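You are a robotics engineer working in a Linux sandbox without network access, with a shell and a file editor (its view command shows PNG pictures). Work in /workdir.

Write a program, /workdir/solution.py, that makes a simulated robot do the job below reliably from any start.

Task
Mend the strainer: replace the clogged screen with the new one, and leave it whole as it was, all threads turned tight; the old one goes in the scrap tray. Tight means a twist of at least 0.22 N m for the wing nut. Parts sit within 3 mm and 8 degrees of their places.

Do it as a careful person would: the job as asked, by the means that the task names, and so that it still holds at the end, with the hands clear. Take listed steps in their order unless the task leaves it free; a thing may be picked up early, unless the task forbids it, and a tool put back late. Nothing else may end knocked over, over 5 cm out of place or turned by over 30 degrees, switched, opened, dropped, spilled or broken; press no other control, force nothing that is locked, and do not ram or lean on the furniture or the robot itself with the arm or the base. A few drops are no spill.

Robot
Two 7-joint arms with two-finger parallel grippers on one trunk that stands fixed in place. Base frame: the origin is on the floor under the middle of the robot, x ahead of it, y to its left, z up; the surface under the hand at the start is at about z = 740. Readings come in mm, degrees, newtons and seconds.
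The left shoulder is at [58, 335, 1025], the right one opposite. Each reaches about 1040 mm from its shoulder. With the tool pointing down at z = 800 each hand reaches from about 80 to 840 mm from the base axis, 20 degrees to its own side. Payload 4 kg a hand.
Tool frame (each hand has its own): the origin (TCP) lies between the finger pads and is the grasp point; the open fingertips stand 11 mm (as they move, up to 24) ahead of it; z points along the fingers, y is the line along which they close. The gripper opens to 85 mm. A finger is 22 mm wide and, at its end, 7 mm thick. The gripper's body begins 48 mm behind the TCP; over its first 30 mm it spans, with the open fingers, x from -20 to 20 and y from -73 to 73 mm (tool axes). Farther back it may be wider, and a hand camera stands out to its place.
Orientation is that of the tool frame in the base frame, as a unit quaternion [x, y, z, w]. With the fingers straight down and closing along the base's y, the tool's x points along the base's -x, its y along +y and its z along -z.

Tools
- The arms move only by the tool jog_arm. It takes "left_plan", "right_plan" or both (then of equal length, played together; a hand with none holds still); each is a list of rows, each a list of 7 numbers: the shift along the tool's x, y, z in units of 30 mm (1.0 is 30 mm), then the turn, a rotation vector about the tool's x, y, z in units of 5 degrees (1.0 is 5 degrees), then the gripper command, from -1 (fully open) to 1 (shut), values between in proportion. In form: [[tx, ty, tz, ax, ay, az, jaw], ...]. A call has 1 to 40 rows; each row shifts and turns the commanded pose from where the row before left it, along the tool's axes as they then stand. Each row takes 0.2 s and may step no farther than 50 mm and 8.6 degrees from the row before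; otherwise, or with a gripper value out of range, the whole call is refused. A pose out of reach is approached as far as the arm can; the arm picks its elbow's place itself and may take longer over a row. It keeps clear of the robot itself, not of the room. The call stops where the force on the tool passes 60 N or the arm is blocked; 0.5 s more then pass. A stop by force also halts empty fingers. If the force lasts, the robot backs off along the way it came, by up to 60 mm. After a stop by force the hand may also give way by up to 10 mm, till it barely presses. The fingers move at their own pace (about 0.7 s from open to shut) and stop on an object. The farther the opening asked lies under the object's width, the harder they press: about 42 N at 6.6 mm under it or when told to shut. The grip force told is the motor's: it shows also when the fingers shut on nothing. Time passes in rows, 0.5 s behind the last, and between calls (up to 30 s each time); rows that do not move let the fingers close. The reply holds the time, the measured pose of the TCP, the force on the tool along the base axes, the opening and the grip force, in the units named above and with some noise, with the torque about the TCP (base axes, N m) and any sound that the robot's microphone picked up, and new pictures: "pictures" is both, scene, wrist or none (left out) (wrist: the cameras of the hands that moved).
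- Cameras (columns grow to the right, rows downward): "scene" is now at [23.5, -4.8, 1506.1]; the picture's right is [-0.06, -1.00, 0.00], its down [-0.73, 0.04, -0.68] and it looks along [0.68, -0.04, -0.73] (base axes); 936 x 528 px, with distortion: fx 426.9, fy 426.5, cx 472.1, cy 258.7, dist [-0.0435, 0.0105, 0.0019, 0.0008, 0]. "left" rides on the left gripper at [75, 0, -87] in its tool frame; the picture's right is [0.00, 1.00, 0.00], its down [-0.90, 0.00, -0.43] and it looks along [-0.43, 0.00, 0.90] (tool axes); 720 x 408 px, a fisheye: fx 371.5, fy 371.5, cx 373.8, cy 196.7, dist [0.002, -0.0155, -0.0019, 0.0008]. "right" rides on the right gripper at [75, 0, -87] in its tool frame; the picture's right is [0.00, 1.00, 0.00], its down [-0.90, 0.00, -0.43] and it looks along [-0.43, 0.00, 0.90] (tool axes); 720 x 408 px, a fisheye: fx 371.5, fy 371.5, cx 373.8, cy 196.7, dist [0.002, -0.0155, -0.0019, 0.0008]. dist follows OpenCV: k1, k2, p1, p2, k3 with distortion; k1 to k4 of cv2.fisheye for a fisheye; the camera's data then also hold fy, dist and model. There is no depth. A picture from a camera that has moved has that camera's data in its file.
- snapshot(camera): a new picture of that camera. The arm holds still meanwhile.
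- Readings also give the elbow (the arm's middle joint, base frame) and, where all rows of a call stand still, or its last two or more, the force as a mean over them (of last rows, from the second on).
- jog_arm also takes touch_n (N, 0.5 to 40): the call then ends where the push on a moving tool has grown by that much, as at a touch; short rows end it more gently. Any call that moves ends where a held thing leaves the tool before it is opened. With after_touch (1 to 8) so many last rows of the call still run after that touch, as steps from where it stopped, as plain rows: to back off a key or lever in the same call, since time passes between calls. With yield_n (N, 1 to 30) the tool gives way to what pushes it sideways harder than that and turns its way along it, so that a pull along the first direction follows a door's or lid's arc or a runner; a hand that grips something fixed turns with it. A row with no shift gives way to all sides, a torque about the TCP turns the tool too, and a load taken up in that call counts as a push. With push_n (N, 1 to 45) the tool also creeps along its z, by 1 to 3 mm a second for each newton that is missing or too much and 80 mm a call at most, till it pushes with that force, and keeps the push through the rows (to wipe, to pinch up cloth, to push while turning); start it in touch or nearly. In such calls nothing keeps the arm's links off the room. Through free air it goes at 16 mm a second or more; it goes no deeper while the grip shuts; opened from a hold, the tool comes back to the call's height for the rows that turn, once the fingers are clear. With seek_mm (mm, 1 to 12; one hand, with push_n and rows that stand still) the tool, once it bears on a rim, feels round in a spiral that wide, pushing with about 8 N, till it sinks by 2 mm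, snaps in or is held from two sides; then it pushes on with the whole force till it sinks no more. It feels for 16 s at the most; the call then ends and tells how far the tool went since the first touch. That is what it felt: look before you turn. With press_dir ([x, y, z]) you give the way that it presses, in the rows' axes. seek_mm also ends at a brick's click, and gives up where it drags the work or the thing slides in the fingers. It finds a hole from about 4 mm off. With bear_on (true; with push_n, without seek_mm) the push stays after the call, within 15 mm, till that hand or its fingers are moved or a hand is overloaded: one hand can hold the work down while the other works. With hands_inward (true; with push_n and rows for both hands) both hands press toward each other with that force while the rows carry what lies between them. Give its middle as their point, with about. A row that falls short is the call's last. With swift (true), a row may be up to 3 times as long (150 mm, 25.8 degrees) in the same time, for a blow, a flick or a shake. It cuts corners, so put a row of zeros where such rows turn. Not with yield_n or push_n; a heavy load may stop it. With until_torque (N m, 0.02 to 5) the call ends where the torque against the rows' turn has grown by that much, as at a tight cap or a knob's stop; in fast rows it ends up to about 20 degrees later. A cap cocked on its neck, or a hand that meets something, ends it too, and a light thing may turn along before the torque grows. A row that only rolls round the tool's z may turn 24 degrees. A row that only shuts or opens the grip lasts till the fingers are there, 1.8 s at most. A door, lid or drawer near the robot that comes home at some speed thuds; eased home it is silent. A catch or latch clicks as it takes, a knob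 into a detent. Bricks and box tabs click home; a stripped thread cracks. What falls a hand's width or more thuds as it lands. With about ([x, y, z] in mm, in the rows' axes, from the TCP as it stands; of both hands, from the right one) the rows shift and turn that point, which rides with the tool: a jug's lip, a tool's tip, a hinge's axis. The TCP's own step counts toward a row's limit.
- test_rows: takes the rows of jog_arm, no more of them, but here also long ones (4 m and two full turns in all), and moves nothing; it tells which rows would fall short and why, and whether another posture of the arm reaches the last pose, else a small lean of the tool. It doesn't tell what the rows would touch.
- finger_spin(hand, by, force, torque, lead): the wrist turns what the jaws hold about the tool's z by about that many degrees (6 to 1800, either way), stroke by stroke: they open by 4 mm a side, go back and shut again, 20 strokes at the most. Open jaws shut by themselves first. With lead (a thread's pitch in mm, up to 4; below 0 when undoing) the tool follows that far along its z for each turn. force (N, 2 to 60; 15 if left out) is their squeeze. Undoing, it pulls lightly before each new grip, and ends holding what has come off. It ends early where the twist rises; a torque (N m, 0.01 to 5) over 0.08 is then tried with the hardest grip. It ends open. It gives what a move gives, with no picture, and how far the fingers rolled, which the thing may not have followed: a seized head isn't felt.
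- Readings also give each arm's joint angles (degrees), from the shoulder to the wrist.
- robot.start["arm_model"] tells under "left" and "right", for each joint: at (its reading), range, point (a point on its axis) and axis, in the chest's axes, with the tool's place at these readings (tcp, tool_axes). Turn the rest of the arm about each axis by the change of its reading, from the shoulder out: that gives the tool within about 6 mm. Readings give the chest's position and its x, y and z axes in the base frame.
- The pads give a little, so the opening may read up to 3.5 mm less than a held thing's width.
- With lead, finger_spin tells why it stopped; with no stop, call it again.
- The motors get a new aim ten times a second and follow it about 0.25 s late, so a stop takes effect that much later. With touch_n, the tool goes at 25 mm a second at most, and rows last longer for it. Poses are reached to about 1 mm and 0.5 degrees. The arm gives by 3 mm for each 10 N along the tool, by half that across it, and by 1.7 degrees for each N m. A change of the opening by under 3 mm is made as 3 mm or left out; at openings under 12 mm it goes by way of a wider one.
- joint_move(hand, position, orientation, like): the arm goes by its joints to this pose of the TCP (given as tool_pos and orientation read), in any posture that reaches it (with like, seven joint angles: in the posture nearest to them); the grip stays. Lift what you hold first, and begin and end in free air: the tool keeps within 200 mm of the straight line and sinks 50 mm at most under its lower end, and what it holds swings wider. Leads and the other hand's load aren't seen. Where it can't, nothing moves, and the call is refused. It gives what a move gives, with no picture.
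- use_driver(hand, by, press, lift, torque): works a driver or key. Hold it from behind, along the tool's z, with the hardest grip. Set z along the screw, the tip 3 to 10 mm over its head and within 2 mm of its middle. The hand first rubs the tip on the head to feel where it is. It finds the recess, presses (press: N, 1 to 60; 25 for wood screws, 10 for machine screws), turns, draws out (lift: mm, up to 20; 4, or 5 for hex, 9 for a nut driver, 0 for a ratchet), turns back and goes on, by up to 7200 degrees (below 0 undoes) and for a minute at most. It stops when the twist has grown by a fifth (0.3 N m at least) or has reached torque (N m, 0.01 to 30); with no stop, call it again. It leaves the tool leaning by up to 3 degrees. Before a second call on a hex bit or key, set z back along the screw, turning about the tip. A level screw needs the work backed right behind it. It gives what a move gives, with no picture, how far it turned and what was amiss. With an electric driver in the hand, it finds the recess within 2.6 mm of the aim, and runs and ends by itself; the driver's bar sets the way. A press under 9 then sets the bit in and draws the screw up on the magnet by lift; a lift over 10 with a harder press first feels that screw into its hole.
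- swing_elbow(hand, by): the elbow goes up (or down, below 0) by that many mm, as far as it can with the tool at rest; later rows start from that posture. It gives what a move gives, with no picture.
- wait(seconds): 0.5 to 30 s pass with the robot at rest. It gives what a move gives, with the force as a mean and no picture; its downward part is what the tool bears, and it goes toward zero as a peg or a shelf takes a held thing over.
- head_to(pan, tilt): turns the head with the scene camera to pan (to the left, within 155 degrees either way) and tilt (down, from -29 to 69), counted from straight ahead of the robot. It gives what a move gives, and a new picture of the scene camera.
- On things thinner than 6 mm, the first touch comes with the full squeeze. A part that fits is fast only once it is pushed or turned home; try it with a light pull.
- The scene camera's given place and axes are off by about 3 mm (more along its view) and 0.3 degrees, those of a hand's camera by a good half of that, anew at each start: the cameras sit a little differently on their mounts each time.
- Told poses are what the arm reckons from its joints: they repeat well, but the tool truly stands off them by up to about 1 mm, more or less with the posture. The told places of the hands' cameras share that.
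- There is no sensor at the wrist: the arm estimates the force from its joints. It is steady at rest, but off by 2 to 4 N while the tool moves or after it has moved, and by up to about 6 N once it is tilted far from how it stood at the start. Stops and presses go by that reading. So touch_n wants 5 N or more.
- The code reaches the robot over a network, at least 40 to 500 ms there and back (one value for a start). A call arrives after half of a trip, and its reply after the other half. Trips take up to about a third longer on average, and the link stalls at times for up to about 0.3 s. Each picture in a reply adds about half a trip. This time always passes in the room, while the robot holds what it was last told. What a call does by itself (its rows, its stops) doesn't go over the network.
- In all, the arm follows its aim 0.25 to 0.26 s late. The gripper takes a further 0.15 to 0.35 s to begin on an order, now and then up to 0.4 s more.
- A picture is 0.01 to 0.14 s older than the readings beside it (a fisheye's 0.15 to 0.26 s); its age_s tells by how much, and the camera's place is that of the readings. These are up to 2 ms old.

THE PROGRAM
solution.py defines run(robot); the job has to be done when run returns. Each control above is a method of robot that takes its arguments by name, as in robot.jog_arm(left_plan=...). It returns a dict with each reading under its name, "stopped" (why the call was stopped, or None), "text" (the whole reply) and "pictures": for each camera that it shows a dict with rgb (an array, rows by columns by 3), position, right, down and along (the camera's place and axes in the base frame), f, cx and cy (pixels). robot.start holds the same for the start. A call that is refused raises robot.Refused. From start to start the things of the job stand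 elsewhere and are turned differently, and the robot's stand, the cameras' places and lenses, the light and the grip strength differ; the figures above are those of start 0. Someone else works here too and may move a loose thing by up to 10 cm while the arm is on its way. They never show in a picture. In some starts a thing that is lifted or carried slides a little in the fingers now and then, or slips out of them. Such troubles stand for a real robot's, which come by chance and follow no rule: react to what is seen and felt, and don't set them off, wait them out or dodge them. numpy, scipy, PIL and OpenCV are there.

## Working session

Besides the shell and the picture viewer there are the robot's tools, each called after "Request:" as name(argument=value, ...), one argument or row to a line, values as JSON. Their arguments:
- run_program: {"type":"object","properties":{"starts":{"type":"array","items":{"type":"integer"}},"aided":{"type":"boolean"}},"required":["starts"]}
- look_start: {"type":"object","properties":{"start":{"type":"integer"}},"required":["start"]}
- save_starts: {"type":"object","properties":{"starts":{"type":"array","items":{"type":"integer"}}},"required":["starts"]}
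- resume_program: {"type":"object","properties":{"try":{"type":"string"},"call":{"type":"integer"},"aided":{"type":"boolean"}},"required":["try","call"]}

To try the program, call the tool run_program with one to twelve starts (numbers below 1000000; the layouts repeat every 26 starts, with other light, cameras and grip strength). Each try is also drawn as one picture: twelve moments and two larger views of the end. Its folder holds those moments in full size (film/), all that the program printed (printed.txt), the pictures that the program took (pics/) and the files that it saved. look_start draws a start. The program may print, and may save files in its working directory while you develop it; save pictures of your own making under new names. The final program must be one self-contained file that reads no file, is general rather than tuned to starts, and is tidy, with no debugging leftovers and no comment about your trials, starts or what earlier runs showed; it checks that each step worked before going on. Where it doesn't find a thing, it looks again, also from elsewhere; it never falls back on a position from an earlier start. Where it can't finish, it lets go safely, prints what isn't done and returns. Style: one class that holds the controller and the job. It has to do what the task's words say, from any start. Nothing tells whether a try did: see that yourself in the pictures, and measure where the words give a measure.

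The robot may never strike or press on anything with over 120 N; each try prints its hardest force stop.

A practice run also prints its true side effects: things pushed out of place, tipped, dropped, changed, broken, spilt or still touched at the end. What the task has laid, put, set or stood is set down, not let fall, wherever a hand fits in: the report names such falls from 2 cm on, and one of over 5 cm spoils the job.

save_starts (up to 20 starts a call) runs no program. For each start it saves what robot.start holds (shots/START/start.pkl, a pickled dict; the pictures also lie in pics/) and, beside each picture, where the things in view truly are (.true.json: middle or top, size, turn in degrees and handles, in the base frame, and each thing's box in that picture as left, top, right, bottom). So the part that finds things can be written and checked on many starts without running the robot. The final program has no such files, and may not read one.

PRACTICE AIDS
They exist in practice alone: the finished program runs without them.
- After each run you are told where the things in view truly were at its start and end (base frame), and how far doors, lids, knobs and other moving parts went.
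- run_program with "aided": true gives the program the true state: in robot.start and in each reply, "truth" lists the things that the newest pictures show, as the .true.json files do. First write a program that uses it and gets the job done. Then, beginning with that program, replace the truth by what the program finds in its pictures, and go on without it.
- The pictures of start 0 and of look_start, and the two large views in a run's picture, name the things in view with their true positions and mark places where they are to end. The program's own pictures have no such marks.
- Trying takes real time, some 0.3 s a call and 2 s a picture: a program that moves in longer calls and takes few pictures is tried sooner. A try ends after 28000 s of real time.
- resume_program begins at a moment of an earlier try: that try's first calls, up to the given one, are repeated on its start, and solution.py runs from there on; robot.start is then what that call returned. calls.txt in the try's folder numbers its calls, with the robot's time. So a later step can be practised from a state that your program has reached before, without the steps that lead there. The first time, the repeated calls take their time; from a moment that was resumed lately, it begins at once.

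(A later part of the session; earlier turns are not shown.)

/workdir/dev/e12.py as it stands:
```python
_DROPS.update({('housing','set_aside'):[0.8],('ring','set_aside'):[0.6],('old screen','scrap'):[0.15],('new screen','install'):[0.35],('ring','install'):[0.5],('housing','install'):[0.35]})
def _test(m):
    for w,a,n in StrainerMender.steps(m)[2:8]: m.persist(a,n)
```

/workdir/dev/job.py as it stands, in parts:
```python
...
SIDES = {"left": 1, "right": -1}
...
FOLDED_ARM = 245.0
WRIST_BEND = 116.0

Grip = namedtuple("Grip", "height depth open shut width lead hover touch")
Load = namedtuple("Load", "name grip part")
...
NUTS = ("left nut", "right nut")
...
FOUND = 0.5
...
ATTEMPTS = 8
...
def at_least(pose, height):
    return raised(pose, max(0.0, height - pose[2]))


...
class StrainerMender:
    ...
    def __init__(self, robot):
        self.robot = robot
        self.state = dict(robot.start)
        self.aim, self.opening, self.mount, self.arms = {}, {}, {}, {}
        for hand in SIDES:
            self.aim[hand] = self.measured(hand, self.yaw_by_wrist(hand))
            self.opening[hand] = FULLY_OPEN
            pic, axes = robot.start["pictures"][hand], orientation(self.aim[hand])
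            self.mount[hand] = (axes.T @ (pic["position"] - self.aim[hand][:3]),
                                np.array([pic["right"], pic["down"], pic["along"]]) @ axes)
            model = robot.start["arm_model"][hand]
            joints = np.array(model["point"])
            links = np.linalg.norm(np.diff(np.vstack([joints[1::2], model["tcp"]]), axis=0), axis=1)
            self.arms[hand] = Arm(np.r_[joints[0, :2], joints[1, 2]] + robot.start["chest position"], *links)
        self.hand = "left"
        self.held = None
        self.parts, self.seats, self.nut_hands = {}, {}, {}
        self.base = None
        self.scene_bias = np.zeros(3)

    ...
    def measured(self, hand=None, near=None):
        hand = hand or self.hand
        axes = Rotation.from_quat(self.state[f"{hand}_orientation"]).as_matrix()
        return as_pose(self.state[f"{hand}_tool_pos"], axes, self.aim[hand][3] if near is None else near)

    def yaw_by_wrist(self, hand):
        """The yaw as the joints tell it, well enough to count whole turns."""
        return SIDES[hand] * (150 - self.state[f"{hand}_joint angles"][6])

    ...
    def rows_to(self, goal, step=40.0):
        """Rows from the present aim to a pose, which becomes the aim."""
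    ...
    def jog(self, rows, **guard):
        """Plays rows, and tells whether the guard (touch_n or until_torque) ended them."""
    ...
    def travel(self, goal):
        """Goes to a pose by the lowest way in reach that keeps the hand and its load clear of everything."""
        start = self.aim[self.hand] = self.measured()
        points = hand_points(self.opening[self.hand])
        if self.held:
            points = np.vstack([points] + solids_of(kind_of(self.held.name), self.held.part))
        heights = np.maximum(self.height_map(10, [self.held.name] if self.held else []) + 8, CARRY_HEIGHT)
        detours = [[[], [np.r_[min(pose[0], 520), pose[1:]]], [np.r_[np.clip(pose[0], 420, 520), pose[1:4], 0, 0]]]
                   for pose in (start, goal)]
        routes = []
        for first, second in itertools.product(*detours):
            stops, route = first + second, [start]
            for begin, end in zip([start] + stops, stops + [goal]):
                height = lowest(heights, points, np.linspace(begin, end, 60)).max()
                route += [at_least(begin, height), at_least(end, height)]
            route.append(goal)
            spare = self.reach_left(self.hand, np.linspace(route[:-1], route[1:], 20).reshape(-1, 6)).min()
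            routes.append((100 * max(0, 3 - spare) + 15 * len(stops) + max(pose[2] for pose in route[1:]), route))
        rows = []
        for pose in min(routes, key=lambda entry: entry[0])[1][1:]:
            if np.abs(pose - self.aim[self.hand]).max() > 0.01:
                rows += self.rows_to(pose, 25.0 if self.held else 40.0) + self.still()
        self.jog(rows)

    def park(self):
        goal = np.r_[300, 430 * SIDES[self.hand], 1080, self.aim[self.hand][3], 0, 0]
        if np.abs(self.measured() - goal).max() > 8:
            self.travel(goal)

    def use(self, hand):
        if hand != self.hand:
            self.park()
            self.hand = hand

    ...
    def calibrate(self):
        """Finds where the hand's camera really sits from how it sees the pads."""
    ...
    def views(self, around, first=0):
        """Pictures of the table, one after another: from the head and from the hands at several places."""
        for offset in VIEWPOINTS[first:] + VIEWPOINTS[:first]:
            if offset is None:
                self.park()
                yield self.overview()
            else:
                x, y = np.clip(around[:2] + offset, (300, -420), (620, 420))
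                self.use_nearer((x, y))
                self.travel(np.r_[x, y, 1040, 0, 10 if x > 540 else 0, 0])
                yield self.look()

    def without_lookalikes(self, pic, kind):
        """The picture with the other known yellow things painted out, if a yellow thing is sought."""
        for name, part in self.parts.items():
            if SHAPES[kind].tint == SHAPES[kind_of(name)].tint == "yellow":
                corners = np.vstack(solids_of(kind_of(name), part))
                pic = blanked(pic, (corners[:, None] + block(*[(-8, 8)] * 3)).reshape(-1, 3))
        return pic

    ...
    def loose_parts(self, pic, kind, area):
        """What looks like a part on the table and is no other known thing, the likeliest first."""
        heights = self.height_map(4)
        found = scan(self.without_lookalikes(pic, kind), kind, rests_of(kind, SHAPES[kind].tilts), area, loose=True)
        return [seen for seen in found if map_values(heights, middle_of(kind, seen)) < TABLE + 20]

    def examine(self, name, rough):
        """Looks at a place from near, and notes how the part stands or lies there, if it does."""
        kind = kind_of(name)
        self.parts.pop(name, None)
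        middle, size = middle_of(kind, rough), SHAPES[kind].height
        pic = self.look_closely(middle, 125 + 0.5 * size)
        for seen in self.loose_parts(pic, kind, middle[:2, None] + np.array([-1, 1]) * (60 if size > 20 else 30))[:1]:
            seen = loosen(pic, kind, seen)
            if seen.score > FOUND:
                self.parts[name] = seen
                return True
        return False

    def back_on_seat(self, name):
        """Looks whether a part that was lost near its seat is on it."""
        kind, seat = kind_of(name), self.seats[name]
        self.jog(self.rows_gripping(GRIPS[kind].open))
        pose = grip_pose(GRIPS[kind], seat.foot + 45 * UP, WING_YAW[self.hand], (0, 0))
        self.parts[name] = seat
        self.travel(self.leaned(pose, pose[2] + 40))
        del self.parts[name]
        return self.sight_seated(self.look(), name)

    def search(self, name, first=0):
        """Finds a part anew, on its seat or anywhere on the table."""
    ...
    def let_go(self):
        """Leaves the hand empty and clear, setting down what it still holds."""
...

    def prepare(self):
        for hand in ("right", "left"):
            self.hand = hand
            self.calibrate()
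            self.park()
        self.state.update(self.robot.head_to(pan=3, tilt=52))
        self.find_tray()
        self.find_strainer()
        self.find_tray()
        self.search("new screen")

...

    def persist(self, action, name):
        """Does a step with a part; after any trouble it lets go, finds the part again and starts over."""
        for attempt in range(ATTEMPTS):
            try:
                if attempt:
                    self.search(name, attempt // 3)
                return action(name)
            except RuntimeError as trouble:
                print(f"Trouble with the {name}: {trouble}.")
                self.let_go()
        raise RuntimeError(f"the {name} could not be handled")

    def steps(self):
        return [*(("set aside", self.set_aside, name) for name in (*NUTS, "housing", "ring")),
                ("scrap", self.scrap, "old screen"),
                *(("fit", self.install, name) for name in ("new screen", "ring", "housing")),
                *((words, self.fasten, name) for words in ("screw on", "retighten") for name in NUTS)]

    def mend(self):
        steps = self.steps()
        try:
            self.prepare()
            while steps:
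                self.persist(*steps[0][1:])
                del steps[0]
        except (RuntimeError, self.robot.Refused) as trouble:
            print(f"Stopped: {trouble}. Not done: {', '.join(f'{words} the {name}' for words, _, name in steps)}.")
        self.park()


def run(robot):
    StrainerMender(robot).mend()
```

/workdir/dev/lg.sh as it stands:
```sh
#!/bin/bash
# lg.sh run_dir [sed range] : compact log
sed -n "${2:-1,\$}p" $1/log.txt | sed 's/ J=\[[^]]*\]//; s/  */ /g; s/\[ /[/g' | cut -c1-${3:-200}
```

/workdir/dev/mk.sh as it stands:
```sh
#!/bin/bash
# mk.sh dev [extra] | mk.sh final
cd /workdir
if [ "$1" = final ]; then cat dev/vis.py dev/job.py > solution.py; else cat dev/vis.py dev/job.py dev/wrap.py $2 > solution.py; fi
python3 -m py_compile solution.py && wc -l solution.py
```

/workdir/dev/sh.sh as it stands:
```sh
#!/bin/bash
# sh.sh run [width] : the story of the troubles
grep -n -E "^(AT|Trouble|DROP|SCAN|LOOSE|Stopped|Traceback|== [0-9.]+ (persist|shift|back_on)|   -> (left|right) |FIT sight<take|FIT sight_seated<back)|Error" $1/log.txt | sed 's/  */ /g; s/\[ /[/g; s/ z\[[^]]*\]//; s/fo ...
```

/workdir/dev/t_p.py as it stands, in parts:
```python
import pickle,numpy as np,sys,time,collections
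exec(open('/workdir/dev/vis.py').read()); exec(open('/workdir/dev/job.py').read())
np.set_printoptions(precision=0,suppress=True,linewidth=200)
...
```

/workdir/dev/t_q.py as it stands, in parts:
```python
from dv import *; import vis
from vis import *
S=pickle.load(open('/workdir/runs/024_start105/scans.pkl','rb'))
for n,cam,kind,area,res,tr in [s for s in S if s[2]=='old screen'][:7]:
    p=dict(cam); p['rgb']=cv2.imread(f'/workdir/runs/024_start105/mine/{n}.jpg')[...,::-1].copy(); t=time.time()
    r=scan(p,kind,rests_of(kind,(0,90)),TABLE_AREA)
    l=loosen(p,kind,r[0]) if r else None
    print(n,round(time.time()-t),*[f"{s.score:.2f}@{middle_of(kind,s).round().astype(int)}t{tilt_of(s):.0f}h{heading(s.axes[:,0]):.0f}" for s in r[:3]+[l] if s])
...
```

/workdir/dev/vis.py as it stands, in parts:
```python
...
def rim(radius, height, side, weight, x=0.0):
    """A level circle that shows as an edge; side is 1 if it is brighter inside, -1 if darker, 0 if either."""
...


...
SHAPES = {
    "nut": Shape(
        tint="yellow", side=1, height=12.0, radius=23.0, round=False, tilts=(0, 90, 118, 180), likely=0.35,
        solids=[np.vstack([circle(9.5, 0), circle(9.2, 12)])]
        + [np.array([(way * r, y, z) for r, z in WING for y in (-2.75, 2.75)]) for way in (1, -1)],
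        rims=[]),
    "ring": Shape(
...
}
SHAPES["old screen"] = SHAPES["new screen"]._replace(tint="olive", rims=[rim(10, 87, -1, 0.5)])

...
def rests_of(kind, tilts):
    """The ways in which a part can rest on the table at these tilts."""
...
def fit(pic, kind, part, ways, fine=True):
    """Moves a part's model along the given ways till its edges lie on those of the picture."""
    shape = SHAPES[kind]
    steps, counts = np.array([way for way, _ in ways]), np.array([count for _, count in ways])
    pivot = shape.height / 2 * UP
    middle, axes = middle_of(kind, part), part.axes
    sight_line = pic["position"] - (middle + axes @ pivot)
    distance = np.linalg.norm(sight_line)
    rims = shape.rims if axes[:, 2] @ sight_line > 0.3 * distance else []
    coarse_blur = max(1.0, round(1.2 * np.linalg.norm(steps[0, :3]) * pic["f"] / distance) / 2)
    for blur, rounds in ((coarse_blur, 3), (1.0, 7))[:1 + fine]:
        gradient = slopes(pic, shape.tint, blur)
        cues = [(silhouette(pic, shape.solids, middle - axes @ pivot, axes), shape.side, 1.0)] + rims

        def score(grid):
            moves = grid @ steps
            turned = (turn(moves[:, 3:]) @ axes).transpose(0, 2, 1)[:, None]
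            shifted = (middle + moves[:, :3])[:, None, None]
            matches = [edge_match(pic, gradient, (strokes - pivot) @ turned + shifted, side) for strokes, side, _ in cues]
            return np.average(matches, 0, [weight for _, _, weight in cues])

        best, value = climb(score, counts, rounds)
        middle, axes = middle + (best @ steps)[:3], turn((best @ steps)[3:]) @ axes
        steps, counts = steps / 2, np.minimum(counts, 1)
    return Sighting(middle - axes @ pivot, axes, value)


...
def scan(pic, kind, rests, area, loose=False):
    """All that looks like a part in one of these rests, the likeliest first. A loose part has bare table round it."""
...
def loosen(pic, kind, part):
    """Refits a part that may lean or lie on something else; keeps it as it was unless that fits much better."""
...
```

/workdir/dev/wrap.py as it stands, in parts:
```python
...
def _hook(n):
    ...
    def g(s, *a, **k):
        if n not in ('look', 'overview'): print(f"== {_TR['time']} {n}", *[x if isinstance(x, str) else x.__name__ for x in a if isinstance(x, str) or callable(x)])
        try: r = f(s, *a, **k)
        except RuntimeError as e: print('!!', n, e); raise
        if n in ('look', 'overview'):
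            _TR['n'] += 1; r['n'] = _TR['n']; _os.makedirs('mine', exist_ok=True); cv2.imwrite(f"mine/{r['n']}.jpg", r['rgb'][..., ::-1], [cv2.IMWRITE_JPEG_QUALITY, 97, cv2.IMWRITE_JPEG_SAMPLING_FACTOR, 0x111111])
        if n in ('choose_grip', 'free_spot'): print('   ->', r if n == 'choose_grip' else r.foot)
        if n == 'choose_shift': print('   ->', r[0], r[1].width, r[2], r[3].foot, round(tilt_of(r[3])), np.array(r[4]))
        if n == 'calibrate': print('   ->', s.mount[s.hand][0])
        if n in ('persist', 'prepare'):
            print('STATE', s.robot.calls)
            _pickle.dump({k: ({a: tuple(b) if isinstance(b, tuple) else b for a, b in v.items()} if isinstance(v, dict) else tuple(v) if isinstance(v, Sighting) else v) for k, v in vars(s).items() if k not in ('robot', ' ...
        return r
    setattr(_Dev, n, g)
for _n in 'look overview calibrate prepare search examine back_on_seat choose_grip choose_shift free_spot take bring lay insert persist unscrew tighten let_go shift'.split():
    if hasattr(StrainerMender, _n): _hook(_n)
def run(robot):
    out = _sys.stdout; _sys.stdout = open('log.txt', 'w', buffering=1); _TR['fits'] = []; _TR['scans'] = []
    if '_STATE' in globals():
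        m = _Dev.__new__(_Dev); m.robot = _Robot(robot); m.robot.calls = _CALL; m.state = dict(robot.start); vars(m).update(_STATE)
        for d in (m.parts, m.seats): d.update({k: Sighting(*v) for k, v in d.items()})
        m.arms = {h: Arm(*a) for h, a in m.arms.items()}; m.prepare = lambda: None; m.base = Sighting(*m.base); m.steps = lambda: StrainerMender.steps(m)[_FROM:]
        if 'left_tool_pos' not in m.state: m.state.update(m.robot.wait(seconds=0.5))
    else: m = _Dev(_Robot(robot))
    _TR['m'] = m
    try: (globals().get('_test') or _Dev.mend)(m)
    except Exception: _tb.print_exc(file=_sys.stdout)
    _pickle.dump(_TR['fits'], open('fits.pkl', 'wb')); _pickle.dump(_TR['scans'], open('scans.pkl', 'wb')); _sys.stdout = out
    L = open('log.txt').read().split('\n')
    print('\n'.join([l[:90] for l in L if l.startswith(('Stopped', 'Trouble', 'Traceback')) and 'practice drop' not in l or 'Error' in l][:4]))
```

```bash
cd /workdir && python3 - <<'E'
s=open('dev/vis.py').read()
s=s.replace('''rims=[rim(10, 87, -1, 0.5)])''','''rims=[])''').replace("sight_line > 0.3 * distance","sight_line > 0.55 * distance")
open('dev/vis.py','w').write(s)
s=open('dev/job.py').read()
s=s.replace('''        found = scan(self.without_lookalikes(pic, kind), kind, rests_of(kind, SHAPES[kind].tilts), area, loose=True)
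''','''        found = scan(self.without_lookalikes(pic, kind), kind, rests_of(kind, SHAPES[kind].tilts), area,
                     loose=SHAPES[kind].tint in ("bright", "yellow"))
''')
old=s[s.index("        for seen in self.loose_parts(pic, kind, middle[:2, None]"):s.index("    def back_on_seat")]
s=s.replace(old,'''        area = middle[:2, None] + np.array([-1, 1]) * (60 if size > 20 else 30)
        found = [loosen(pic, kind, seen) for seen in self.loose_parts(pic, kind, area)[:3]]
        best = max(found, key=lambda seen: seen.score, default=None)
        if best and best.score > FOUND:
            self.parts[name] = best
        return name in self.parts

''')
s=s.replace('''        start = self.aim[self.hand] = self.measured()
        points = hand_points''','''        if not self.held:
            self.untwist()
        start = self.aim[self.hand] = self.measured()
        points = hand_points''')
s=s.replace('''    def park(self):
        goal = np.r_[300, 430 * SIDES[self.hand], 1080, self.aim[self.hand][3], 0, 0]
''','''    def untwist(self):
        """If the upper arm has swung over backwards, where its joints run out, goes back to the first posture."""
        hand, start = self.hand, self.robot.start
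        if self.state[f"{hand}_joint angles"][1] < FLIPPED_SHOULDER:
            with contextlib.suppress(RuntimeError):
                self.jog(self.rows_to(at_least(self.measured(), 1040)))
            self.state.update(self.robot.joint_move(hand=hand, position=start[f"{hand}_tool_pos"],
                                                    orientation=start[f"{hand}_orientation"], like=start[f"{hand}_joint angles"]))
            self.aim[hand] = self.measured(near=self.yaw_by_wrist(hand))

    def park(self):
        goal = np.r_[380, 480 * SIDES[self.hand], 1080, self.aim[self.hand][3], 0, 0]
''')
s=s.replace("WRIST_BEND = 116.0\n","WRIST_BEND = 116.0\nFLIPPED_SHOULDER = -15.0\n")
s=s.replace("np.clip(around[:2] + offset, (300, -420), (620, 420))","np.clip(around[:2] + offset, (380, -420), (620, 420))")
open('dev/job.py','w').write(s)
E
cd dev && sed -i 's/l=loosen(p,kind,r\[0\]) if r else None/l=max([loosen(p,kind,q) for q in r[:3]],key=lambda q:q.score) if r else None/; /^import collections/,$d' t_q.py && python3 t_q.py; cd ..; grep -h "^  #" runs/021_start10[0-3]/log.txt | sed 's/.*J=\[//; s/\].*//' | python3 -c "
import sys,numpy as np
J=np.array([[int(v) for v in l.split(',')] for l in sys.stdin]); print(J.min(0),J.max(0),(J[:,1]<-15).mean())"
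```

```text
12 6 0.60@[553 -33 759]t90h-82 0.60@[554 -33 759]t90h-82 0.59@[562 -32 759]t90h98 0.60@[553 -33 759]t90h-82
13 6 0.26@[ 663 -202  759]t90h107 0.26@[ 630 -177  759]t90h-164 0.24@[ 662 -202  759]t90h-73 0.26@[ 663 -202  759]t90h107
14 9 0.62@[552 -33 759]t90h-81 0.53@[560 -32 759]t90h99 0.43@[561 -32 759]t90h-82 0.62@[550 -33 764]t84h-82
15 7 0.58@[553 -33 759]t90h-82 0.54@[562 -31 759]t90h98 0.54@[562 -31 759]t90h98 0.58@[553 -33 759]t90h-82
16 4 0.20@[288 594 759]t90h11 0.17@[546 594 759]t90h-8 0.17@[328  73 759]t90h81 0.39@[301 592 773]t70h25
17 11 0.69@[554 -32 759]t90h-84 0.56@[568 -30 759]t90h96 0.54@[557 -31 759]t90h97 0.69@[554 -32 759]t90h-84
18 13 0.63@[565 -31 759]t90h100 0.62@[553 -33 759]t90h-80 0.60@[555 -32 759]t90h-81 0.63@[565 -31 759]t90h100
[-110  -36 -120   18  -62   25 -157] [134  71 126 117  63 106 175] 0.0045792787635947334
```

```bash
cd /workdir && python3 - <<'E'
s=open('dev/job.py').read()
old=s[s.index("    def prepare(self):"):s.index("        self.state.update(self.robot.head_to")]
s=s.replace(old,'''    def prepare(self):
        for hand in SIDES:
            self.use(hand)
            self.calibrate()
''')
s=s.replace('''        self.hand = "left"
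        self.held = None''','''        self.hand = "right"
        self.held = None''')
old=s[s.index("    def persist(self, action, name):"):s.index("    def steps(self):")]
s=s.replace(old,'''    def persist(self, action, name):
        """Does a step with a thing; after any trouble it lets go, finds the thing again and starts over."""
        for attempt in range(ATTEMPTS):
            try:
                if attempt:
                    self.let_go()
                if attempt and name in self.seats:
                    self.search(name, attempt // 3)
                action(name)
                return True
            except (RuntimeError, self.robot.Refused) as trouble:
                print(f"Trouble with the {name}: {trouble}.")
        return False

''')
old=s[s.index("    def steps(self):"):s.index("def run(robot):")]
s=s.replace(old,'''    def steps(self):
        return [("find", lambda _: self.prepare(), "work"),
                *(("set aside", self.set_aside, name) for name in (*NUTS, "housing", "ring")),
                ("scrap", self.scrap, "old screen"),
                *(("fit", self.install, name) for name in ("new screen", "ring", "housing")),
                *((words, self.fasten, name) for words in ("screw on", "retighten") for name in NUTS)]

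    def mend(self):
        steps = self.steps()
        while steps and self.persist(*steps[0][1:]):
            del steps[0]
        if steps:
            print(f"Not done: {', '.join(f'{words} the {name}' for words, _, name in steps)}.")
        for clear in (self.let_go, self.park):
            with contextlib.suppress(RuntimeError, self.robot.Refused):
                clear()


''')
open('dev/job.py','w').write(s)
s=open('dev/wrap.py').read()
s=s.replace("StrainerMender.steps(m)[_FROM:]","StrainerMender.steps(m)[_FROM + 1:]").replace("('Stopped', 'Trouble', 'Traceback')","('Not done', 'Trouble', 'Traceback')").replace("if n in ('persist', 'prepare'):","if n == 'persist':").replace("let_go shift'.split()","let_go shift'.split()")
s=s.replace("            return r\n        return call","            if n == 'joint_move': print(f'  #{s.calls} JOINT_MOVE', r[k['hand'] + '_joint angles'], r['stopped'])\n            return r\n        return call")
open('dev/wrap.py','w').write(s)
E
sed -i 's/\[2:8\]/[3:9]/' dev/e12.py; sed -i 's/Stopped|/Not done|/' dev/sh.sh; dev/mk.sh dev
```

```text
1382 solution.py
```

Request:
run_program(
  starts=[112,113,114,115],
  aided=true,
)

```text
start 112: the program ran to its end; ended at 2385 s after 921 calls; force stops 0; side effects: none; picture: runs/025_start112/film.png
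truly, at the start (base frame, mm): new screen middle [647.0, 239.0, 783.0], turned -1.0 degrees; strainer housing middle [630.0, -10.0, 847.0], turned -90.0 degrees; wing nut middle [630.0, 52.0, 914.0], turned -90.0 degrees; wing nut middle [630.0, -72.0, 914.0], turned -90.0 degrees; scrap tray top [680.0, -270.0, 744.0], turned -90.0 degrees
truly, at the end (base frame, mm): new screen middle [630.0, -10.0, 835.0], turned -1.0 degrees; strainer housing middle [509.0, -138.0, 770.0], turned 127.0 degrees; wing nut middle [532.0, 149.0, 752.0], turned -90.0 degrees; wing nut middle [530.0, -180.0, 753.0], turned -152.0 degrees; clogged screen middle [680.0, -271.0, 787.0], turned -89.0 degrees; scrap tray top [680.0, -270.0, 744.0], turned -90.0 degrees; scrap tray middle [680.0, -270.0, 757.0], turned -90.0 degrees
Trouble with the housing: stopped in row 11 (right hand): the held thing left the tool; th
Trouble with the housing: no grip reaches it.
Trouble with the housing: no grip reaches it.
Trouble with the housing: stopped in row 6 (right hand): the held thing left the tool; the

start 113: the program ran to its end; ended at 1101 s after 572 calls; force stops 0; side effects: none; picture: runs/025_start113/film.png
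truly, at the start (base frame, mm): new screen middle [681.0, 245.0, 783.0], turned 111.0 degrees; strainer housing middle [630.0, 90.0, 847.0], turned -90.0 degrees; wing nut middle [630.0, 152.0, 914.0], turned -90.0 degrees; wing nut middle [630.0, 28.0, 914.0], turned -90.0 degrees; scrap tray top [630.0, -56.0, 744.0], turned -5.0 degrees; scrap tray middle [630.0, -56.0, 757.0], turned -5.0 degrees
truly, at the end (base frame, mm): strainer housing middle [630.0, 90.0, 847.0], turned -90.0 degrees; wing nut middle [630.0, 152.0, 914.0], turned 58.0 degrees; wing nut middle [630.0, 28.0, 914.0], turned -132.0 degrees; clogged screen middle [630.0, -56.0, 787.0], turned -94.0 degrees; scrap tray top [630.0, -56.0, 744.0], turned -5.0 degrees
Trouble with the old screen: something is in its way.

start 114: the program ran to its end; ended at 1080 s after 561 calls; force stops 0; side effects: none; picture: runs/025_start114/film.png
truly, at the start (base frame, mm): new screen middle [783.0, 138.0, 783.0], turned -24.0 degrees; strainer housing middle [630.0, -10.0, 847.0], turned -90.0 degrees; wing nut middle [630.0, 52.0, 914.0], turned -90.0 degrees; wing nut middle [630.0, -72.0, 914.0], turned -90.0 degrees; scrap tray top [680.0, -270.0, 744.0], turned -90.0 degrees
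truly, at the end (base frame, mm): strainer housing middle [630.0, -10.0, 847.0], turned -90.0 degrees; wing nut middle [630.0, 52.0, 914.0], turned -120.0 degrees; wing nut middle [630.0, -72.0, 914.0], turned -118.0 degrees; clogged screen middle [681.0, -270.0, 787.0], turned -90.0 degrees; scrap tray top [680.0, -270.0, 744.0], turned -90.0 degrees

start 115: the program ran to its end; ended at 1111 s after 544 calls; force stops 0; side effects: none; picture: runs/025_start115/film.png
truly, at the start (base frame, mm): new screen middle [525.0, -148.0, 783.0], turned -31.0 degrees; strainer housing middle [630.0, -60.0, 847.0], turned -90.0 degrees; wing nut middle [630.0, 2.0, 914.0], turned -90.0 degrees; wing nut middle [630.0, -122.0, 914.0], turned -90.0 degrees; scrap tray top [680.0, -320.0, 744.0], turned -90.0 degrees
truly, at the end (base frame, mm): strainer housing middle [630.0, -61.0, 847.0], turned -90.0 degrees; wing nut middle [630.0, 2.0, 914.0], turned 64.0 degrees; wing nut middle [630.0, -122.0, 914.0], turned -121.0 degrees; clogged screen middle [680.0, -321.0, 787.0], turned -90.0 degrees; scrap tray top [680.0, -320.0, 744.0], turned -90.0 degrees
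```

```bash
cd /workdir; dev/sh.sh runs/025_start112 190 | awk '/persist install housing/{f=1} f' | head -70
```

```text
554:== 916.1 persist install housing
555:== 916.1 shift housing
559: -> left 47.5 [426. -13.1 773.5 4.5 0. 0. ] [474.8 -7. 764. ] 87 [4.5 0. 0. ]
563:FIT sight<take pic74 housing 0.67 d=[-1.2 1.1 0. ] hd=-85.5 tilt=87 mid=[419.8 -12.4 766.5] T=[422, -13, 766] yaw -85 tilt 89
566:FIT sight<take pic75 housing 0.46 d=[0.1 -0.9 0. ] hd=-85.5 tilt=87 mid=[420. -13.3 766.5] T=[422, -13, 766] yaw -85 tilt 89
584:SCAN pic 76 housing 0.57*0.97@[423 -14 767]t90h-82 0.45*0.83@[392 -20 795]t180h100 0.31*0.94@[422 -13 767]t90h96 0.27*0.89@[442 -11 767]t90h95 T=[424, -13, 766] yaw -85 tilt 89
585:LOOSE housing 0.57->0.73 mid=[423.3 -13.3 766.5] tilt=87 x=[0.8 -9.8 2. ]
586:LOOSE housing 0.57->0.73 mid=[423.3 -13.3 766.5] tilt=87 x=[0.8 -9.8 2. ]
587:== 961.1 shift housing
591: -> right 47.5 [428.3 -13. 773.5 -175.3 0. 0. ] [474.8 -6.9 764. ] 87 [-175.3 0. 0. ]
595:FIT sight<take pic77 housing 0.48 d=[-3.2 2.5 0. ] hd=-83.8 tilt=87 mid=[420.2 -12.2 766.5] T=[424, -13, 766] yaw -85 tilt 89
601:FIT sight<take pic78 housing 0.23 d=[-4.2 -4.6 0. ] hd=-89.8 tilt=87 mid=[415.7 -11.1 766.5] T=[424, -13, 766] yaw -85 tilt 89
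616:AT #453 strainer housing [429, -13, 766] yaw -85 tilt 89
617:SCAN pic 79 housing 0.57*0.98@[428 -14 767]t90h-81 0.48*0.86@[397 -19 795]t180h100 0.34*0.94@[426 -13 767]t90h96 0.28*0.89@[465 -11 767]t90h94 T=[429, -13, 766] yaw -85 tilt 89
618:LOOSE housing 0.57->0.73 mid=[427.7 -13.6 766.8] tilt=87 x=[0.8 -9.8 2. ]
619:LOOSE housing 0.57->0.73 mid=[427.9 -13.5 766.6] tilt=87 x=[0.8 -9.7 2.1]
620:== 1016.3 shift housing
624: -> right 47.5 [432.8 -13.2 773.6 -175.3 0. 0. ] [474.8 -7. 764. ] 87 [-175.3 0. 0. ]
628:FIT sight<take pic80 housing 0.48 d=[-1. -0.3 0. ] hd=-86 tilt=87 mid=[426.8 -13.1 766.6] T=[429, -13, 766] yaw -85 tilt 89
632:FIT sight<take pic81 housing 0.25 d=[-4.9 0. 0. ] hd=-87.4 tilt=87 mid=[421.8 -11.8 766.6] T=[429, -13, 766] yaw -85 tilt 89
649:SCAN pic 82 housing 0.54*0.97@[428 -13 767]t90h-81 0.48*0.85@[396 -19 795]t180h100 0.33*0.94@[426 -13 767]t90h96 0.28*0.89@[460 -11 767]t90h94 T=[429, -13, 766] yaw -85 tilt 89
650:LOOSE housing 0.54->0.73 mid=[427.3 -13. 766.5] tilt=87 x=[0.8 -9.8 2.1]
651:LOOSE housing 0.54->0.73 mid=[427.2 -13.1 766.6] tilt=87 x=[0.8 -9.8 2. ]
652:== 1071.3 shift housing
656: -> right 47.5 [432.3 -12.7 773.5 4.4 0. 0. ] [474.8 -7.2 764. ] 87 [4.4 0. 0. ]
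660:FIT sight<take pic83 housing 0.67 d=[1.3 1.3 0. ] hd=-84.7 tilt=87 mid=[428.6 -12.6 766.5] T=[429, -13, 766] yaw -85 tilt 89
664:FIT sight<take pic84 housing 0.48 d=[-0.7 -0.8 0. ] hd=-85.2 tilt=87 mid=[427.9 -12.9 766.5] T=[429, -13, 766] yaw -85 tilt 89
679:AT #493 strainer housing [424, -13, 766] yaw -84 tilt 89
680:SCAN pic 85 housing 0.56*1.00@[423 -12 767]t90h-81 0.45*0.83@[392 -20 795]t180h100 0.32*0.97@[423 -13 767]t90h97 0.28*0.89@[462 -10 767]t90h93 T=[424, -13, 766] yaw -84 tilt 89
681:LOOSE housing 0.56->0.73 mid=[422.8 -12.7 766.7] tilt=87 x=[0.8 -9.7 2.2]
682:LOOSE housing 0.57->0.73 mid=[422.9 -12.7 766.7] tilt=87 x=[0.9 -9.7 2.1]
683:== 1115.8 shift housing
687: -> right 47.5 [427.9 -12.4 773.7 -174.9 0. 0. ] [474.8 -6.6 764. ] 87 [-174.9 0. 0. ]
691:FIT sight<take pic86 housing 0.50 d=[-0.4 0.7 0. ] hd=-85.2 tilt=87 mid=[422.5 -11.8 766.7] T=[424, -13, 766] yaw -84 tilt 89
694:FIT sight<take pic87 housing 0.25 d=[1.5 -0.2 0. ] hd=-84.8 tilt=87 mid=[424. -12.3 766.7] T=[424, -13, 766] yaw -84 tilt 89
710:SCAN pic 88 housing 0.58*0.98@[423 -14 767]t90h-81 0.46*0.84@[391 -21 795]t180h100 0.31*0.95@[421 -13 767]t90h98 0.28*0.89@[461 -10 767]t90h93 T=[423, -14, 766] yaw -84 tilt 89
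711:LOOSE housing 0.58->0.74 mid=[422.5 -13.4 766.4] tilt=88 x=[0.9 -9.8 2. ]
712:LOOSE housing 0.58->0.74 mid=[422.3 -13.4 766.5] tilt=87 x=[0.9 -9.8 1.9]
713:Trouble with the housing: no grip reaches it.
719:SCAN pic 89 housing 0.71*1.00@[419 -14 767]t90h-80 0.62*0.93@[388 -18 795]t180h100 0.47*0.95@[408 -12 795]t180h120 0.33*0.97@[675 -213 767]t90h105 T=[423, -14, 766] yaw -84 tilt 89
723:SCAN pic 90 housing 0.54*0.98@[423 -14 767]t90h-81 0.46*0.84@[391 -21 795]t180h100 0.31*0.95@[422 -13 767]t90h96 0.27*0.89@[441 -11 767]t90h97 T=[423, -14, 766] yaw -84 tilt 89
724:LOOSE housing 0.54->0.71 mid=[422.9 -13.8 766.6] tilt=87 x=[0.9 -9.7 2.1]
725:LOOSE housing 0.54->0.70 mid=[422.9 -13.7 766.5] tilt=87 x=[0.9 -9.7 2.1]
726:== 1218 shift housing
730: -> right 47.5 [427.8 -13.4 773.6 5.2 0. 0. ] [474.8 -6.5 764. ] 87 [5.2 0. 0. ]
734:FIT sight<take pic91 housing 0.67 d=[0.8 0.9 0. ] hd=-84.2 tilt=87 mid=[423.7 -13.6 766.6] T=[423, -14, 766] yaw -84 tilt 89
740:FIT sight<take pic92 housing 0.46 d=[-1. -0.9 0. ] hd=-84.6 tilt=87 mid=[422.6 -14. 766.6] T=[423, -14, 766] yaw -84 tilt 89
759:SCAN pic 93 housing 0.55*0.97@[424 -14 767]t90h-81 0.44*0.84@[393 -21 795]t180h101 0.30*0.94@[423 -13 767]t90h96 0.26*0.89@[462 -10 767]t90h94 T=[425, -13, 766] yaw -84 tilt 89
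760:LOOSE housing 0.55->0.72 mid=[423.9 -13.5 766.6] tilt=87 x=[0.9 -9.8 2. ]
761:LOOSE housing 0.55->0.72 mid=[423.9 -13.4 766.6] tilt=87 x=[0.9 -9.8 1.9]
762:== 1268.5 shift housing
766: -> right 47.5 [428.9 -13. 773.6 -174.7 0. 0. ] [474.7 -6.3 764. ] 87 [-174.7 0. 0. ]
770:FIT sight<take pic94 housing 0.49 d=[-1.6 1.6 0. ] hd=-84.7 tilt=87 mid=[422.3 -11.9 766.6] T=[425, -13, 766] yaw -84 tilt 89
774:FIT sight<take pic95 housing 0.20 d=[-5. -2.5 0. ] hd=-88.7 tilt=87 mid=[417.1 -10.5 766.6] T=[425, -13, 766] yaw -84 tilt 89
789:AT #563 strainer housing [428, -13, 766] yaw -84 tilt 89
790:SCAN pic 96 housing 0.56*0.98@[427 -14 767]t90h-81 0.47*0.84@[395 -20 795]t180h100 0.33*0.94@[426 -14 767]t90h97 0.28*0.90@[464 -11 767]t90h95 T=[428, -13, 766] yaw -84 tilt 89
791:LOOSE housing 0.56->0.73 mid=[426.5 -14.1 766.9] tilt=87 x=[0.8 -9.8 2. ]
792:LOOSE housing 0.56->0.73 mid=[426.8 -14.1 766.6] tilt=87 x=[0.8 -9.8 2. ]
793:== 1322 shift housing
797: -> right 47.5 [431.5 -13.7 773.9 -175. 0. 0. ] [474.8 -6.8 764. ] 87 [-175. 0. 0.]
801:FIT sight<take pic97 housing 0.47 d=[-1.6 2.6 0. ] hd=-84.4 tilt=87 mid=[425. -12.1 766.9] T=[428, -13, 766] yaw -84 tilt 89
804:FIT sight<take pic98 housing 0.22 d=[-4.6 -3. 0. ] hd=-89.8 tilt=87 mid=[420.2 -9.9 766.9] T=[428, -13, 766] yaw -84 tilt 89
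823:SCAN pic 99 housing 0.57*0.99@[427 -12 767]t90h-81 0.47*0.84@[396 -19 795]t180h100 0.34*0.94@[426 -12 767]t90h96 0.28*0.91@[446 -11 767]t90h95 T=[428, -12, 766] yaw -85 tilt 89
824:LOOSE housing 0.57->0.73 mid=[427.3 -12.3 766.4] tilt=87 x=[0.9 -9.8 2. ]
825:LOOSE housing 0.57->0.72 mid=[427.6 -12.2 766.1] tilt=88 x=[0.8 -9.8 2. ]
826:== 1377.8 shift housing
830: -> right 47.5 [432.3 -11.9 773.4 -175. 0. 0. ] [474.8 -6.6 764. ] 87 [-175. 0. 0.]
834:FIT sight<take pic100 housing 0.49 d=[-3.3 2.2 0. ] hd=-84 tilt=87 mid=[424.1 -11. 766.4] T=[428, -12, 766] yaw -85 tilt 89
838:FIT sight<take pic101 housing 0.25 d=[-3.6 -3.3 0. ] hd=-88 tilt=87 mid=[420.3 -10.4 766.4] T=[428, -12, 766] yaw -85 tilt 89
853:SCAN pic 102 housing 0.56*0.98@[427 -13 767]t90h-81 0.47*0.86@[396 -19 795]t180h101 0.34*0.95@[426 -13 767]t90h94 0.28*0.91@[446 -12 767]t90h94 T=[428, -13, 766] yaw -84 tilt 89
```

```bash
cd /workdir && grep -h "^SCAN.*new screen\|^LOOSE" runs/025_start11[2-5]/log.txt | cut -c1-170 | head -12; n=$(grep -n "in its way" runs/025_start113/log.txt | head -1 | cut -d: -f1); dev/lg.sh runs/025_start113 $((n-16)),$((n+3)) 260
```

```text
SCAN pic 10 new screen 0.78*1.00@[671 250 759]t90h110 0.71*1.00@[643 239 784]t0h0 0.58*0.83@[764 -35 759]t90h-12 0.57*0.84@[765   7 759]t90h-169 T=[647.0, 239.0, 783.0] z
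SCAN pic 11 new screen 0.84*1.00@[645 240 784]t0h0 0.35*0.81@[667 235 759]t90h-100 0.34*0.79@[667 242 759]t90h-85 0.30*0.73@[726 232 759]t90h-96 T=[647.0, 239.0, 783.0] z
LOOSE housing 0.49->0.72 mid=[353.2 -79.8 766.3] tilt=88 x=[-4.1 -8.9  2. ]
LOOSE housing 0.46->0.72 mid=[353.4 -79.8 766.1] tilt=88 x=[-4.1 -8.9  2. ]
LOOSE housing 0.57->0.72 mid=[392.4 -42.5 766.6] tilt=87 x=[ 0.9 -9.8  1.9]
LOOSE housing 0.57->0.72 mid=[392.6 -42.6 766.4] tilt=87 x=[ 0.9 -9.8  2. ]
LOOSE housing 0.55->0.72 mid=[427.  -13.6 766.5] tilt=87 x=[ 0.9 -9.8  2. ]
LOOSE housing 0.55->0.72 mid=[427.1 -13.5 766.5] tilt=87 x=[ 0.8 -9.8  2. ]
LOOSE housing 0.56->0.71 mid=[419.9 -13.7 766.4] tilt=87 x=[ 0.8 -9.8  2. ]
LOOSE housing 0.56->0.71 mid=[420.  -13.7 766.3] tilt=88 x=[ 0.8 -9.8  2. ]
LOOSE housing 0.58->0.74 mid=[419.  -14.  766.4] tilt=87 x=[ 0.8 -9.8  1.9]
LOOSE housing 0.58->0.74 mid=[419.  -14.1 766.4] tilt=87 x=[ 0.8 -9.8  2. ]
 #245 485.4 settle<take l2 [629.2 91.7 862.2 105.1 -10.1 0. ] d=[-0.5 0.5 -0.4 -0. ] F=[0.2, -0.5, 2.2] Tz=0.03 w=60.5 g=0.1 
 #246 486.3 settle<take l2 [630.3 91.6 862. 105.1 -10. 0.1] d=[0.6 0.4 -0.6 -0. ] F=[-0.3, -0.8, 2.0] Tz=0.02 w=60.5 g=0.0 
 #247 487.3 settle<take l2 [630.3 91.5 862.1 105.1 -10. 0.1] d=[0.6 0.3 -0.5 -0. ] F=[-0.2, -0.7, 2.0] Tz=0.01 w=60.5 g=0.0 
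FIT sight<take pic47 old screen 0.46 foot=[630. 88.6 792. ] d=[-0.1 -1.1 0. ] hd=90.1 tilt=0 mid=[630. 88.6 835.5] T=[630.0, 90.0, 835.0] z[792.0, 879.0] yaw -90.0 tilt 0
 #249 488.4 settle<take l2 [629.9 90.3 861.7 105.1 -10. 0.1] d=[0.3 0.2 -0.9 -0. ] F=[-0.4, 0.5, 1.1] Tz=-0.08 w=60.5 g=0.1 
 #250 489.9 take<g l2 [629.8 90.2 861.7 105.1 -10. 0.1] d=[0.2 0.1 -0.9 -0. ] F=[-0.1, 0.4, 0.8] Tz=-0.07 w=38.8 g=39.3 
 #251 491.7 lift<take l5 [629.7 89.8 885. 105.1 -10.1 0. ] d=[0.1 -0.3 0.4 -0. ] F=[0.3, 0.3, 0.3] Tz=-0.13 w=38.5 g=34.1 
== 491.7 bring
 #252 495.9 travel<bring l18 [628.2 -57. 930.4 99.9 -9.9 0. ] d=[0.2 -0.2 -1.6 0.3] F=[-1.1, 0.3, -1.0] Tz=0.01 w=38.5 g=38.5 
AT #253 clogged screen [629.0, -57.0, 881.0] yaw -89.0 tilt 0
FIT sight<scrap pic48 tray 0.65 foot=[629.7 -56.8 740. ] d=[1.6 1.5 0. ] hd=-5.3 tilt=0 mid=[629.7 -56.8 757.5] T=[630.0, -56.0, 757.0] z[740.0, 775.0] yaw -5.0 tilt 0
== 495.9 lay
 #254 497.1 lower<<genexpr> l2 [630.1 -55.4 930. 99.9 -9.9 -0. ] d=[0.4 -0.2 -2. -0. ] F=[0.0, -1.3, -1.0] Tz=-0.17 w=38.5 g=38.9 
 #255 501.9 settle<<genexpr> l23 [629.5 -54.2 837. 99.9 -9.9 0. ] d=[-0.2 1. 13.3 -0. ] F=[0.5, -0.3, 2.2] Tz=-0.03 w=38.5 g=39.0 
 #256 502.9 lower<<genexpr> l2 [629.6 -55. 837. 99.9 -9.9 -0. ] d=[-0.1 0.2 0. -0. ] F=[0.8, 1.2, 2.5] Tz=-0.13 w=38.5 g=39.1 
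 #257 503.9 settle<<genexpr> l4 [629.7 -55.1 837. 99.9 -9.9 -0. ] d=[0. 0.1 13.3 -0. ] F=[0.6, 0.5, 2.6] Tz=-0.13 w=38.5 g=38.9 
!! lay something is in its way
Trouble with the old screen: something is in its way.
== 503.9 let_go
== 503.9 free_spot old screen
```

```bash
cd /workdir && n=$(grep -n "in its way" runs/025_start113/log.txt | head -1 | cut -d: -f1); sed -n "$((n-5)),$((n-1))p" runs/025_start113/log.txt | sed 's/.*J=/J=/' | cut -c1-300; dev/lg.sh runs/025_start113 $((n+3)),$((n+60)) 200 | grep -E "^(==|   ->| ->|AT| #.*(lower|settle<<))" | head -40; python3 dev/mont.py v/a.png 2 1 runs/025_start113/mine/47.jpg runs/025_start113/mine/48.jpg 2>&1 | tail -1; sed -n 1,20p dev/mont.py
```

```text
== 495.9 lay
J=[32, 53, 5, 43, -12, 77, 52] 
J=[32, 57, 4, 52, -12, 64, 54] 
J=[32, 57, 4, 52, -12, 64, 54] 
J=[32, 57, 4, 52, -12, 64, 54] 
== 503.9 free_spot old screen
 -> [490.1 -170.5 740.1]
== 503.9 bring
== 507.4 lay
 #259 508.3 lower<<genexpr> l2 [490. -168.6 932.6 99.9 -9.9 -0. ] d=[0.1 0.6 0.6 -0.1] F=[-0.3, -0.6, -1.1] Tz=-0.03 w=38.5 g=38.9 
 #260 513.4 settle<<genexpr> l24 [490.3 -169.6 832.8 100. -9.9 -0. ] d=[0.4 -0.4 13. 0. ] F=[0.5, -1.2, 2.7] Tz=0.0 w=38.5 g=39.4 
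 #261 514.3 lower<<genexpr> l2 [489.2 -169.8 832.7 99.9 -9.9 -0. ] d=[-0.7 -0.6 -0.1 -0.1] F=[1.1, -0.8, 1.9] Tz=0.0 w=38.5 g=38.7 
 #262 515.4 settle<<genexpr> l4 [489.7 -170. 832.7 100. -9.9 -0. ] d=[-0.2 -0.8 12.9 0. ] F=[1.0, -0.3, 1.5] Tz=0.19 w=38.5 g=38.7 
 #263 516.4 lower<let_go l2 [489.7 -170. 832.7 99.9 -9.9 -0. ] d=[-0.1 -0.2 0. -0.1] F=[1.1, -0.2, 1.3] Tz=0.19 w=38.5 g=38.4 
 #264 517.5 settle<<genexpr> l4 [489.7 -169.9 832.8 99.9 -9.9 -0. ] d=[-0.1 -0.1 13. -0.1] F=[1.1, -0.2, 1.5] Tz=0.2 w=38.5 g=38.4 
== 520.2 search old screen
AT #268 clogged screen [490.0, -169.0, 783.0] yaw -89.0 tilt 0
== 525.0 examine old screen
== 536.3 choose_grip old screen
 -> ['right', array([489.8, -169.2, 810.7, -210. , 0. , 0. ]), np.float64(-215.291904)]
== 536.3 take old screen
== 559.0 bring
AT #282 clogged screen [628.0, -58.0, 903.0] yaw -94.0 tilt 0
== 562.5 lay
 #283 563.7 lower<<genexpr> r2 [631.7 -57.8 931.1 -215.1 0.2 0.2] d=[0.6 -0.6 -0.9 0. ] F=[-0.4, 0.5, -1.0] Tz=0.04 w=38.8 g=38.9 
 #284 568.8 settle<<genexpr> r23 [631.3 -58.2 823.4 -215.1 -0.1 0.1] d=[0.2 -1. -0.9 0. ] F=[-0.4, -0.4, 0.3] Tz=0.1 w=38.8 g=39.2 
 #285 569.8 settle<<genexpr> r2 [631.1 -56.9 823.5 -215.1 -0.2 -0.1] d=[0. 0.3 -0.8 0. ] F=[-0.2, -0.6, -0.1] Tz=0.02 w=38.8 g=38.6 
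 #286 571.9 lower<<genexpr> r9 [631.3 -57.1 814.6 -215.1 -0.1 0.1] d=[0.2 0.1 6.3 0. ] F=[-0.2, 0.8, 0.7] Tz=0.06 w=38.8 g=38.8 
AT #288 clogged screen [630.0, -56.0, 787.0] yaw -94.0 tilt 0
== 574.5 persist install new screen
== 574.5 choose_grip new screen
 -> ['left', array([680.2, 245.8, 810.7, 120. , 0. , 0. ]), np.float64(120.09353559907001)]
== 578.6 take new screen
import sys, cv2, numpy as np
# usage: mont.py out cols scale [r] [crop=x0,y0,x1,y1] files...
out=sys.argv[1]; cols=int(sys.argv[2]); sc=float(sys.argv[3]); a=sys.argv[4:]
rot=False; crop=None; gam=1
while a and (a[0]=='r' or a[0].startswith(('crop=','g='))):
    if a[0]=='r': rot=True
    elif a[0].startswith('g='): gam=float(a[0][2:])
    else: crop=[int(v) for v in a[0][5:].split(',')]
    a=a[1:]
ims=[]
for f in a:
    im=cv2.imread(f)
    if crop: im=im[crop[1]:crop[3],crop[0]:crop[2]]
    if rot: im=im[::-1,::-1]
    if gam!=1: im=(255*(im/255.)**gam).astype(np.uint8)
    im=cv2.resize(im,None,fx=sc,fy=sc,interpolation=cv2.INTER_CUBIC if sc>1 else cv2.INTER_AREA)
    cv2.putText(im,'/'.join(f.split('/')[-3::2])[-28:],(4,14),0,0.45,(0,255,0),1)
    ims.append(im)
h=max(i.shape[0] for i in ims); w=max(i.shape[1] for i in ims)
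W=np.zeros((h*((len(ims)+cols-1)//cols),w*cols,3),np.uint8)
```

```bash
cd /workdir && ls runs/025_start112/*.pkl; dev/sh.sh runs/025_start112 170 | sed -n '/persist set_aside housing/,+14p'; grep -n "left the tool" runs/025_start112/log.txt | grep "#" | sed 's/F=.*J=/J=/' | cut -c1-250
```

```text
runs/025_start112/fits.pkl
runs/025_start112/scans.pkl
runs/025_start112/state_122.pkl
runs/025_start112/state_213.pkl
runs/025_start112/state_33.pkl
runs/025_start112/state_338.pkl
runs/025_start112/state_356.pkl
runs/025_start112/state_372.pkl
runs/025_start112/state_393.pkl
runs/025_start112/state_411.pkl
runs/025_start112/state_921.pkl
242:== 432.7 persist set_aside housing
250:FIT sight<take pic40 housing 0.62 d=[-0.3 2.2 0. ] hd=90.1 tilt=0 mid=[628.7 -8.7 847. ] T=[630, -10, 847] yaw -90 tilt 0
254:FIT sight<take pic41 housing 0.45 d=[0.8 -1. 0. ] hd=90.1 tilt=0 mid=[629.6 -9.7 847. ] T=[630, -10, 847] yaw -90 tilt 0
261:Trouble with the housing: stopped in row 11 (right hand): the held thing left the tool; the commanded pose is now the measured one.
266:AT #227 screen gasket [630, -10, 871] yaw -90 tilt 0
267:AT #227 clogged screen [630, -10, 835] yaw -90 tilt 0
268:AT #227 strainer housing [354, -79, 766] yaw -114 tilt 89
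269:SCAN pic 42 housing 0.73*1.00@[351 -81 767]t90h-112 0.61*0.91@[320 -69 795]t180h70 0.45*0.90@[336 -80 795]t180h45 0.42*0.81@[652 39 795]t180h2 T=[354, -79, 766] yaw -
273:SCAN pic 43 housing 0.49*1.00@[355 -78 767]t90h-111 0.33*0.96@[352 -80 767]t90h64 0.37*0.80@[323 -66 795]t180h70 0.33*0.75@[341 -72 795]t180h52 T=[354, -79, 766] yaw 
274:LOOSE housing 0.49->0.72 mid=[353.2 -79.8 766.3] tilt=88 x=[-4.1 -8.9 2. ]
275:LOOSE housing 0.46->0.72 mid=[353.4 -79.8 766.1] tilt=88 x=[-4.1 -8.9 2. ]
276:== 498.9 shift housing
280: -> right 47.5 [357.8 -82. 773.3 -204.7 0. 0. ] [444.8 -36.3 764. ] 88 [-174.7 0. 0. ]
284:FIT sight<take pic44 housing 0.49 d=[-1.7 2. 0. ] hd=-114.9 tilt=88 mid=[351.6 -77.7 766.3] T=[354, -79, 766] yaw -114 tilt 89
287:FIT sight<take pic45 housing 0.26 d=[1.6 -1.7 0. ] hd=-115.3 tilt=88 mid=[353.4 -79. 766.3] T=[354, -79, 766] yaw -114 tilt 89
259:  #224 459.3 travel<bring r14 [430.2 -11.4 982.9 -89.5 -19.8   0.2] d=[10.2 -0.7 20.9  0.5] J=[-14, 45, -80, 95, 38, 60, 20] ['heard: thud', 'stopped in row 11 (right hand): the held thing left the tool; the commanded pose is now the measured one
916:  #641 1563.7 travel<bring r8 [ 427.6  -12.6  895.3 -175.8   -0.2   -0.1] d=[  2.5  -2.4 -24.7  -1. ] J=[26, 34, -22, 91, 15, 57, -49] ['stopped in row 6 (right hand): the held thing left the tool; the commanded pose is now the measured one']
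1017:  #701 1736.4 settle<<genexpr> r29 [ 424.4  -10.8  863.9 -175.8    0.3    0.1] d=[-0.6 -0.2 81.2 -0.1] J=[28, 36, -20, 93, 14, 52, -49] ['heard: thud', 'stopped in row 12 (right hand): the held thing left the tool; the commanded pose is now the 
1388:  #921 2384.7 travel<bring r8 [ 424.7   -0.8  917.9 -176.1   -0.1   -0.1] d=[ 0.   0.3 -2.1 -0.6] J=[31, 32, -16, 88, 9, 60, -46] ['stopped in row 7 (right hand): the held thing left the tool; the commanded pose is now the measured one']
```

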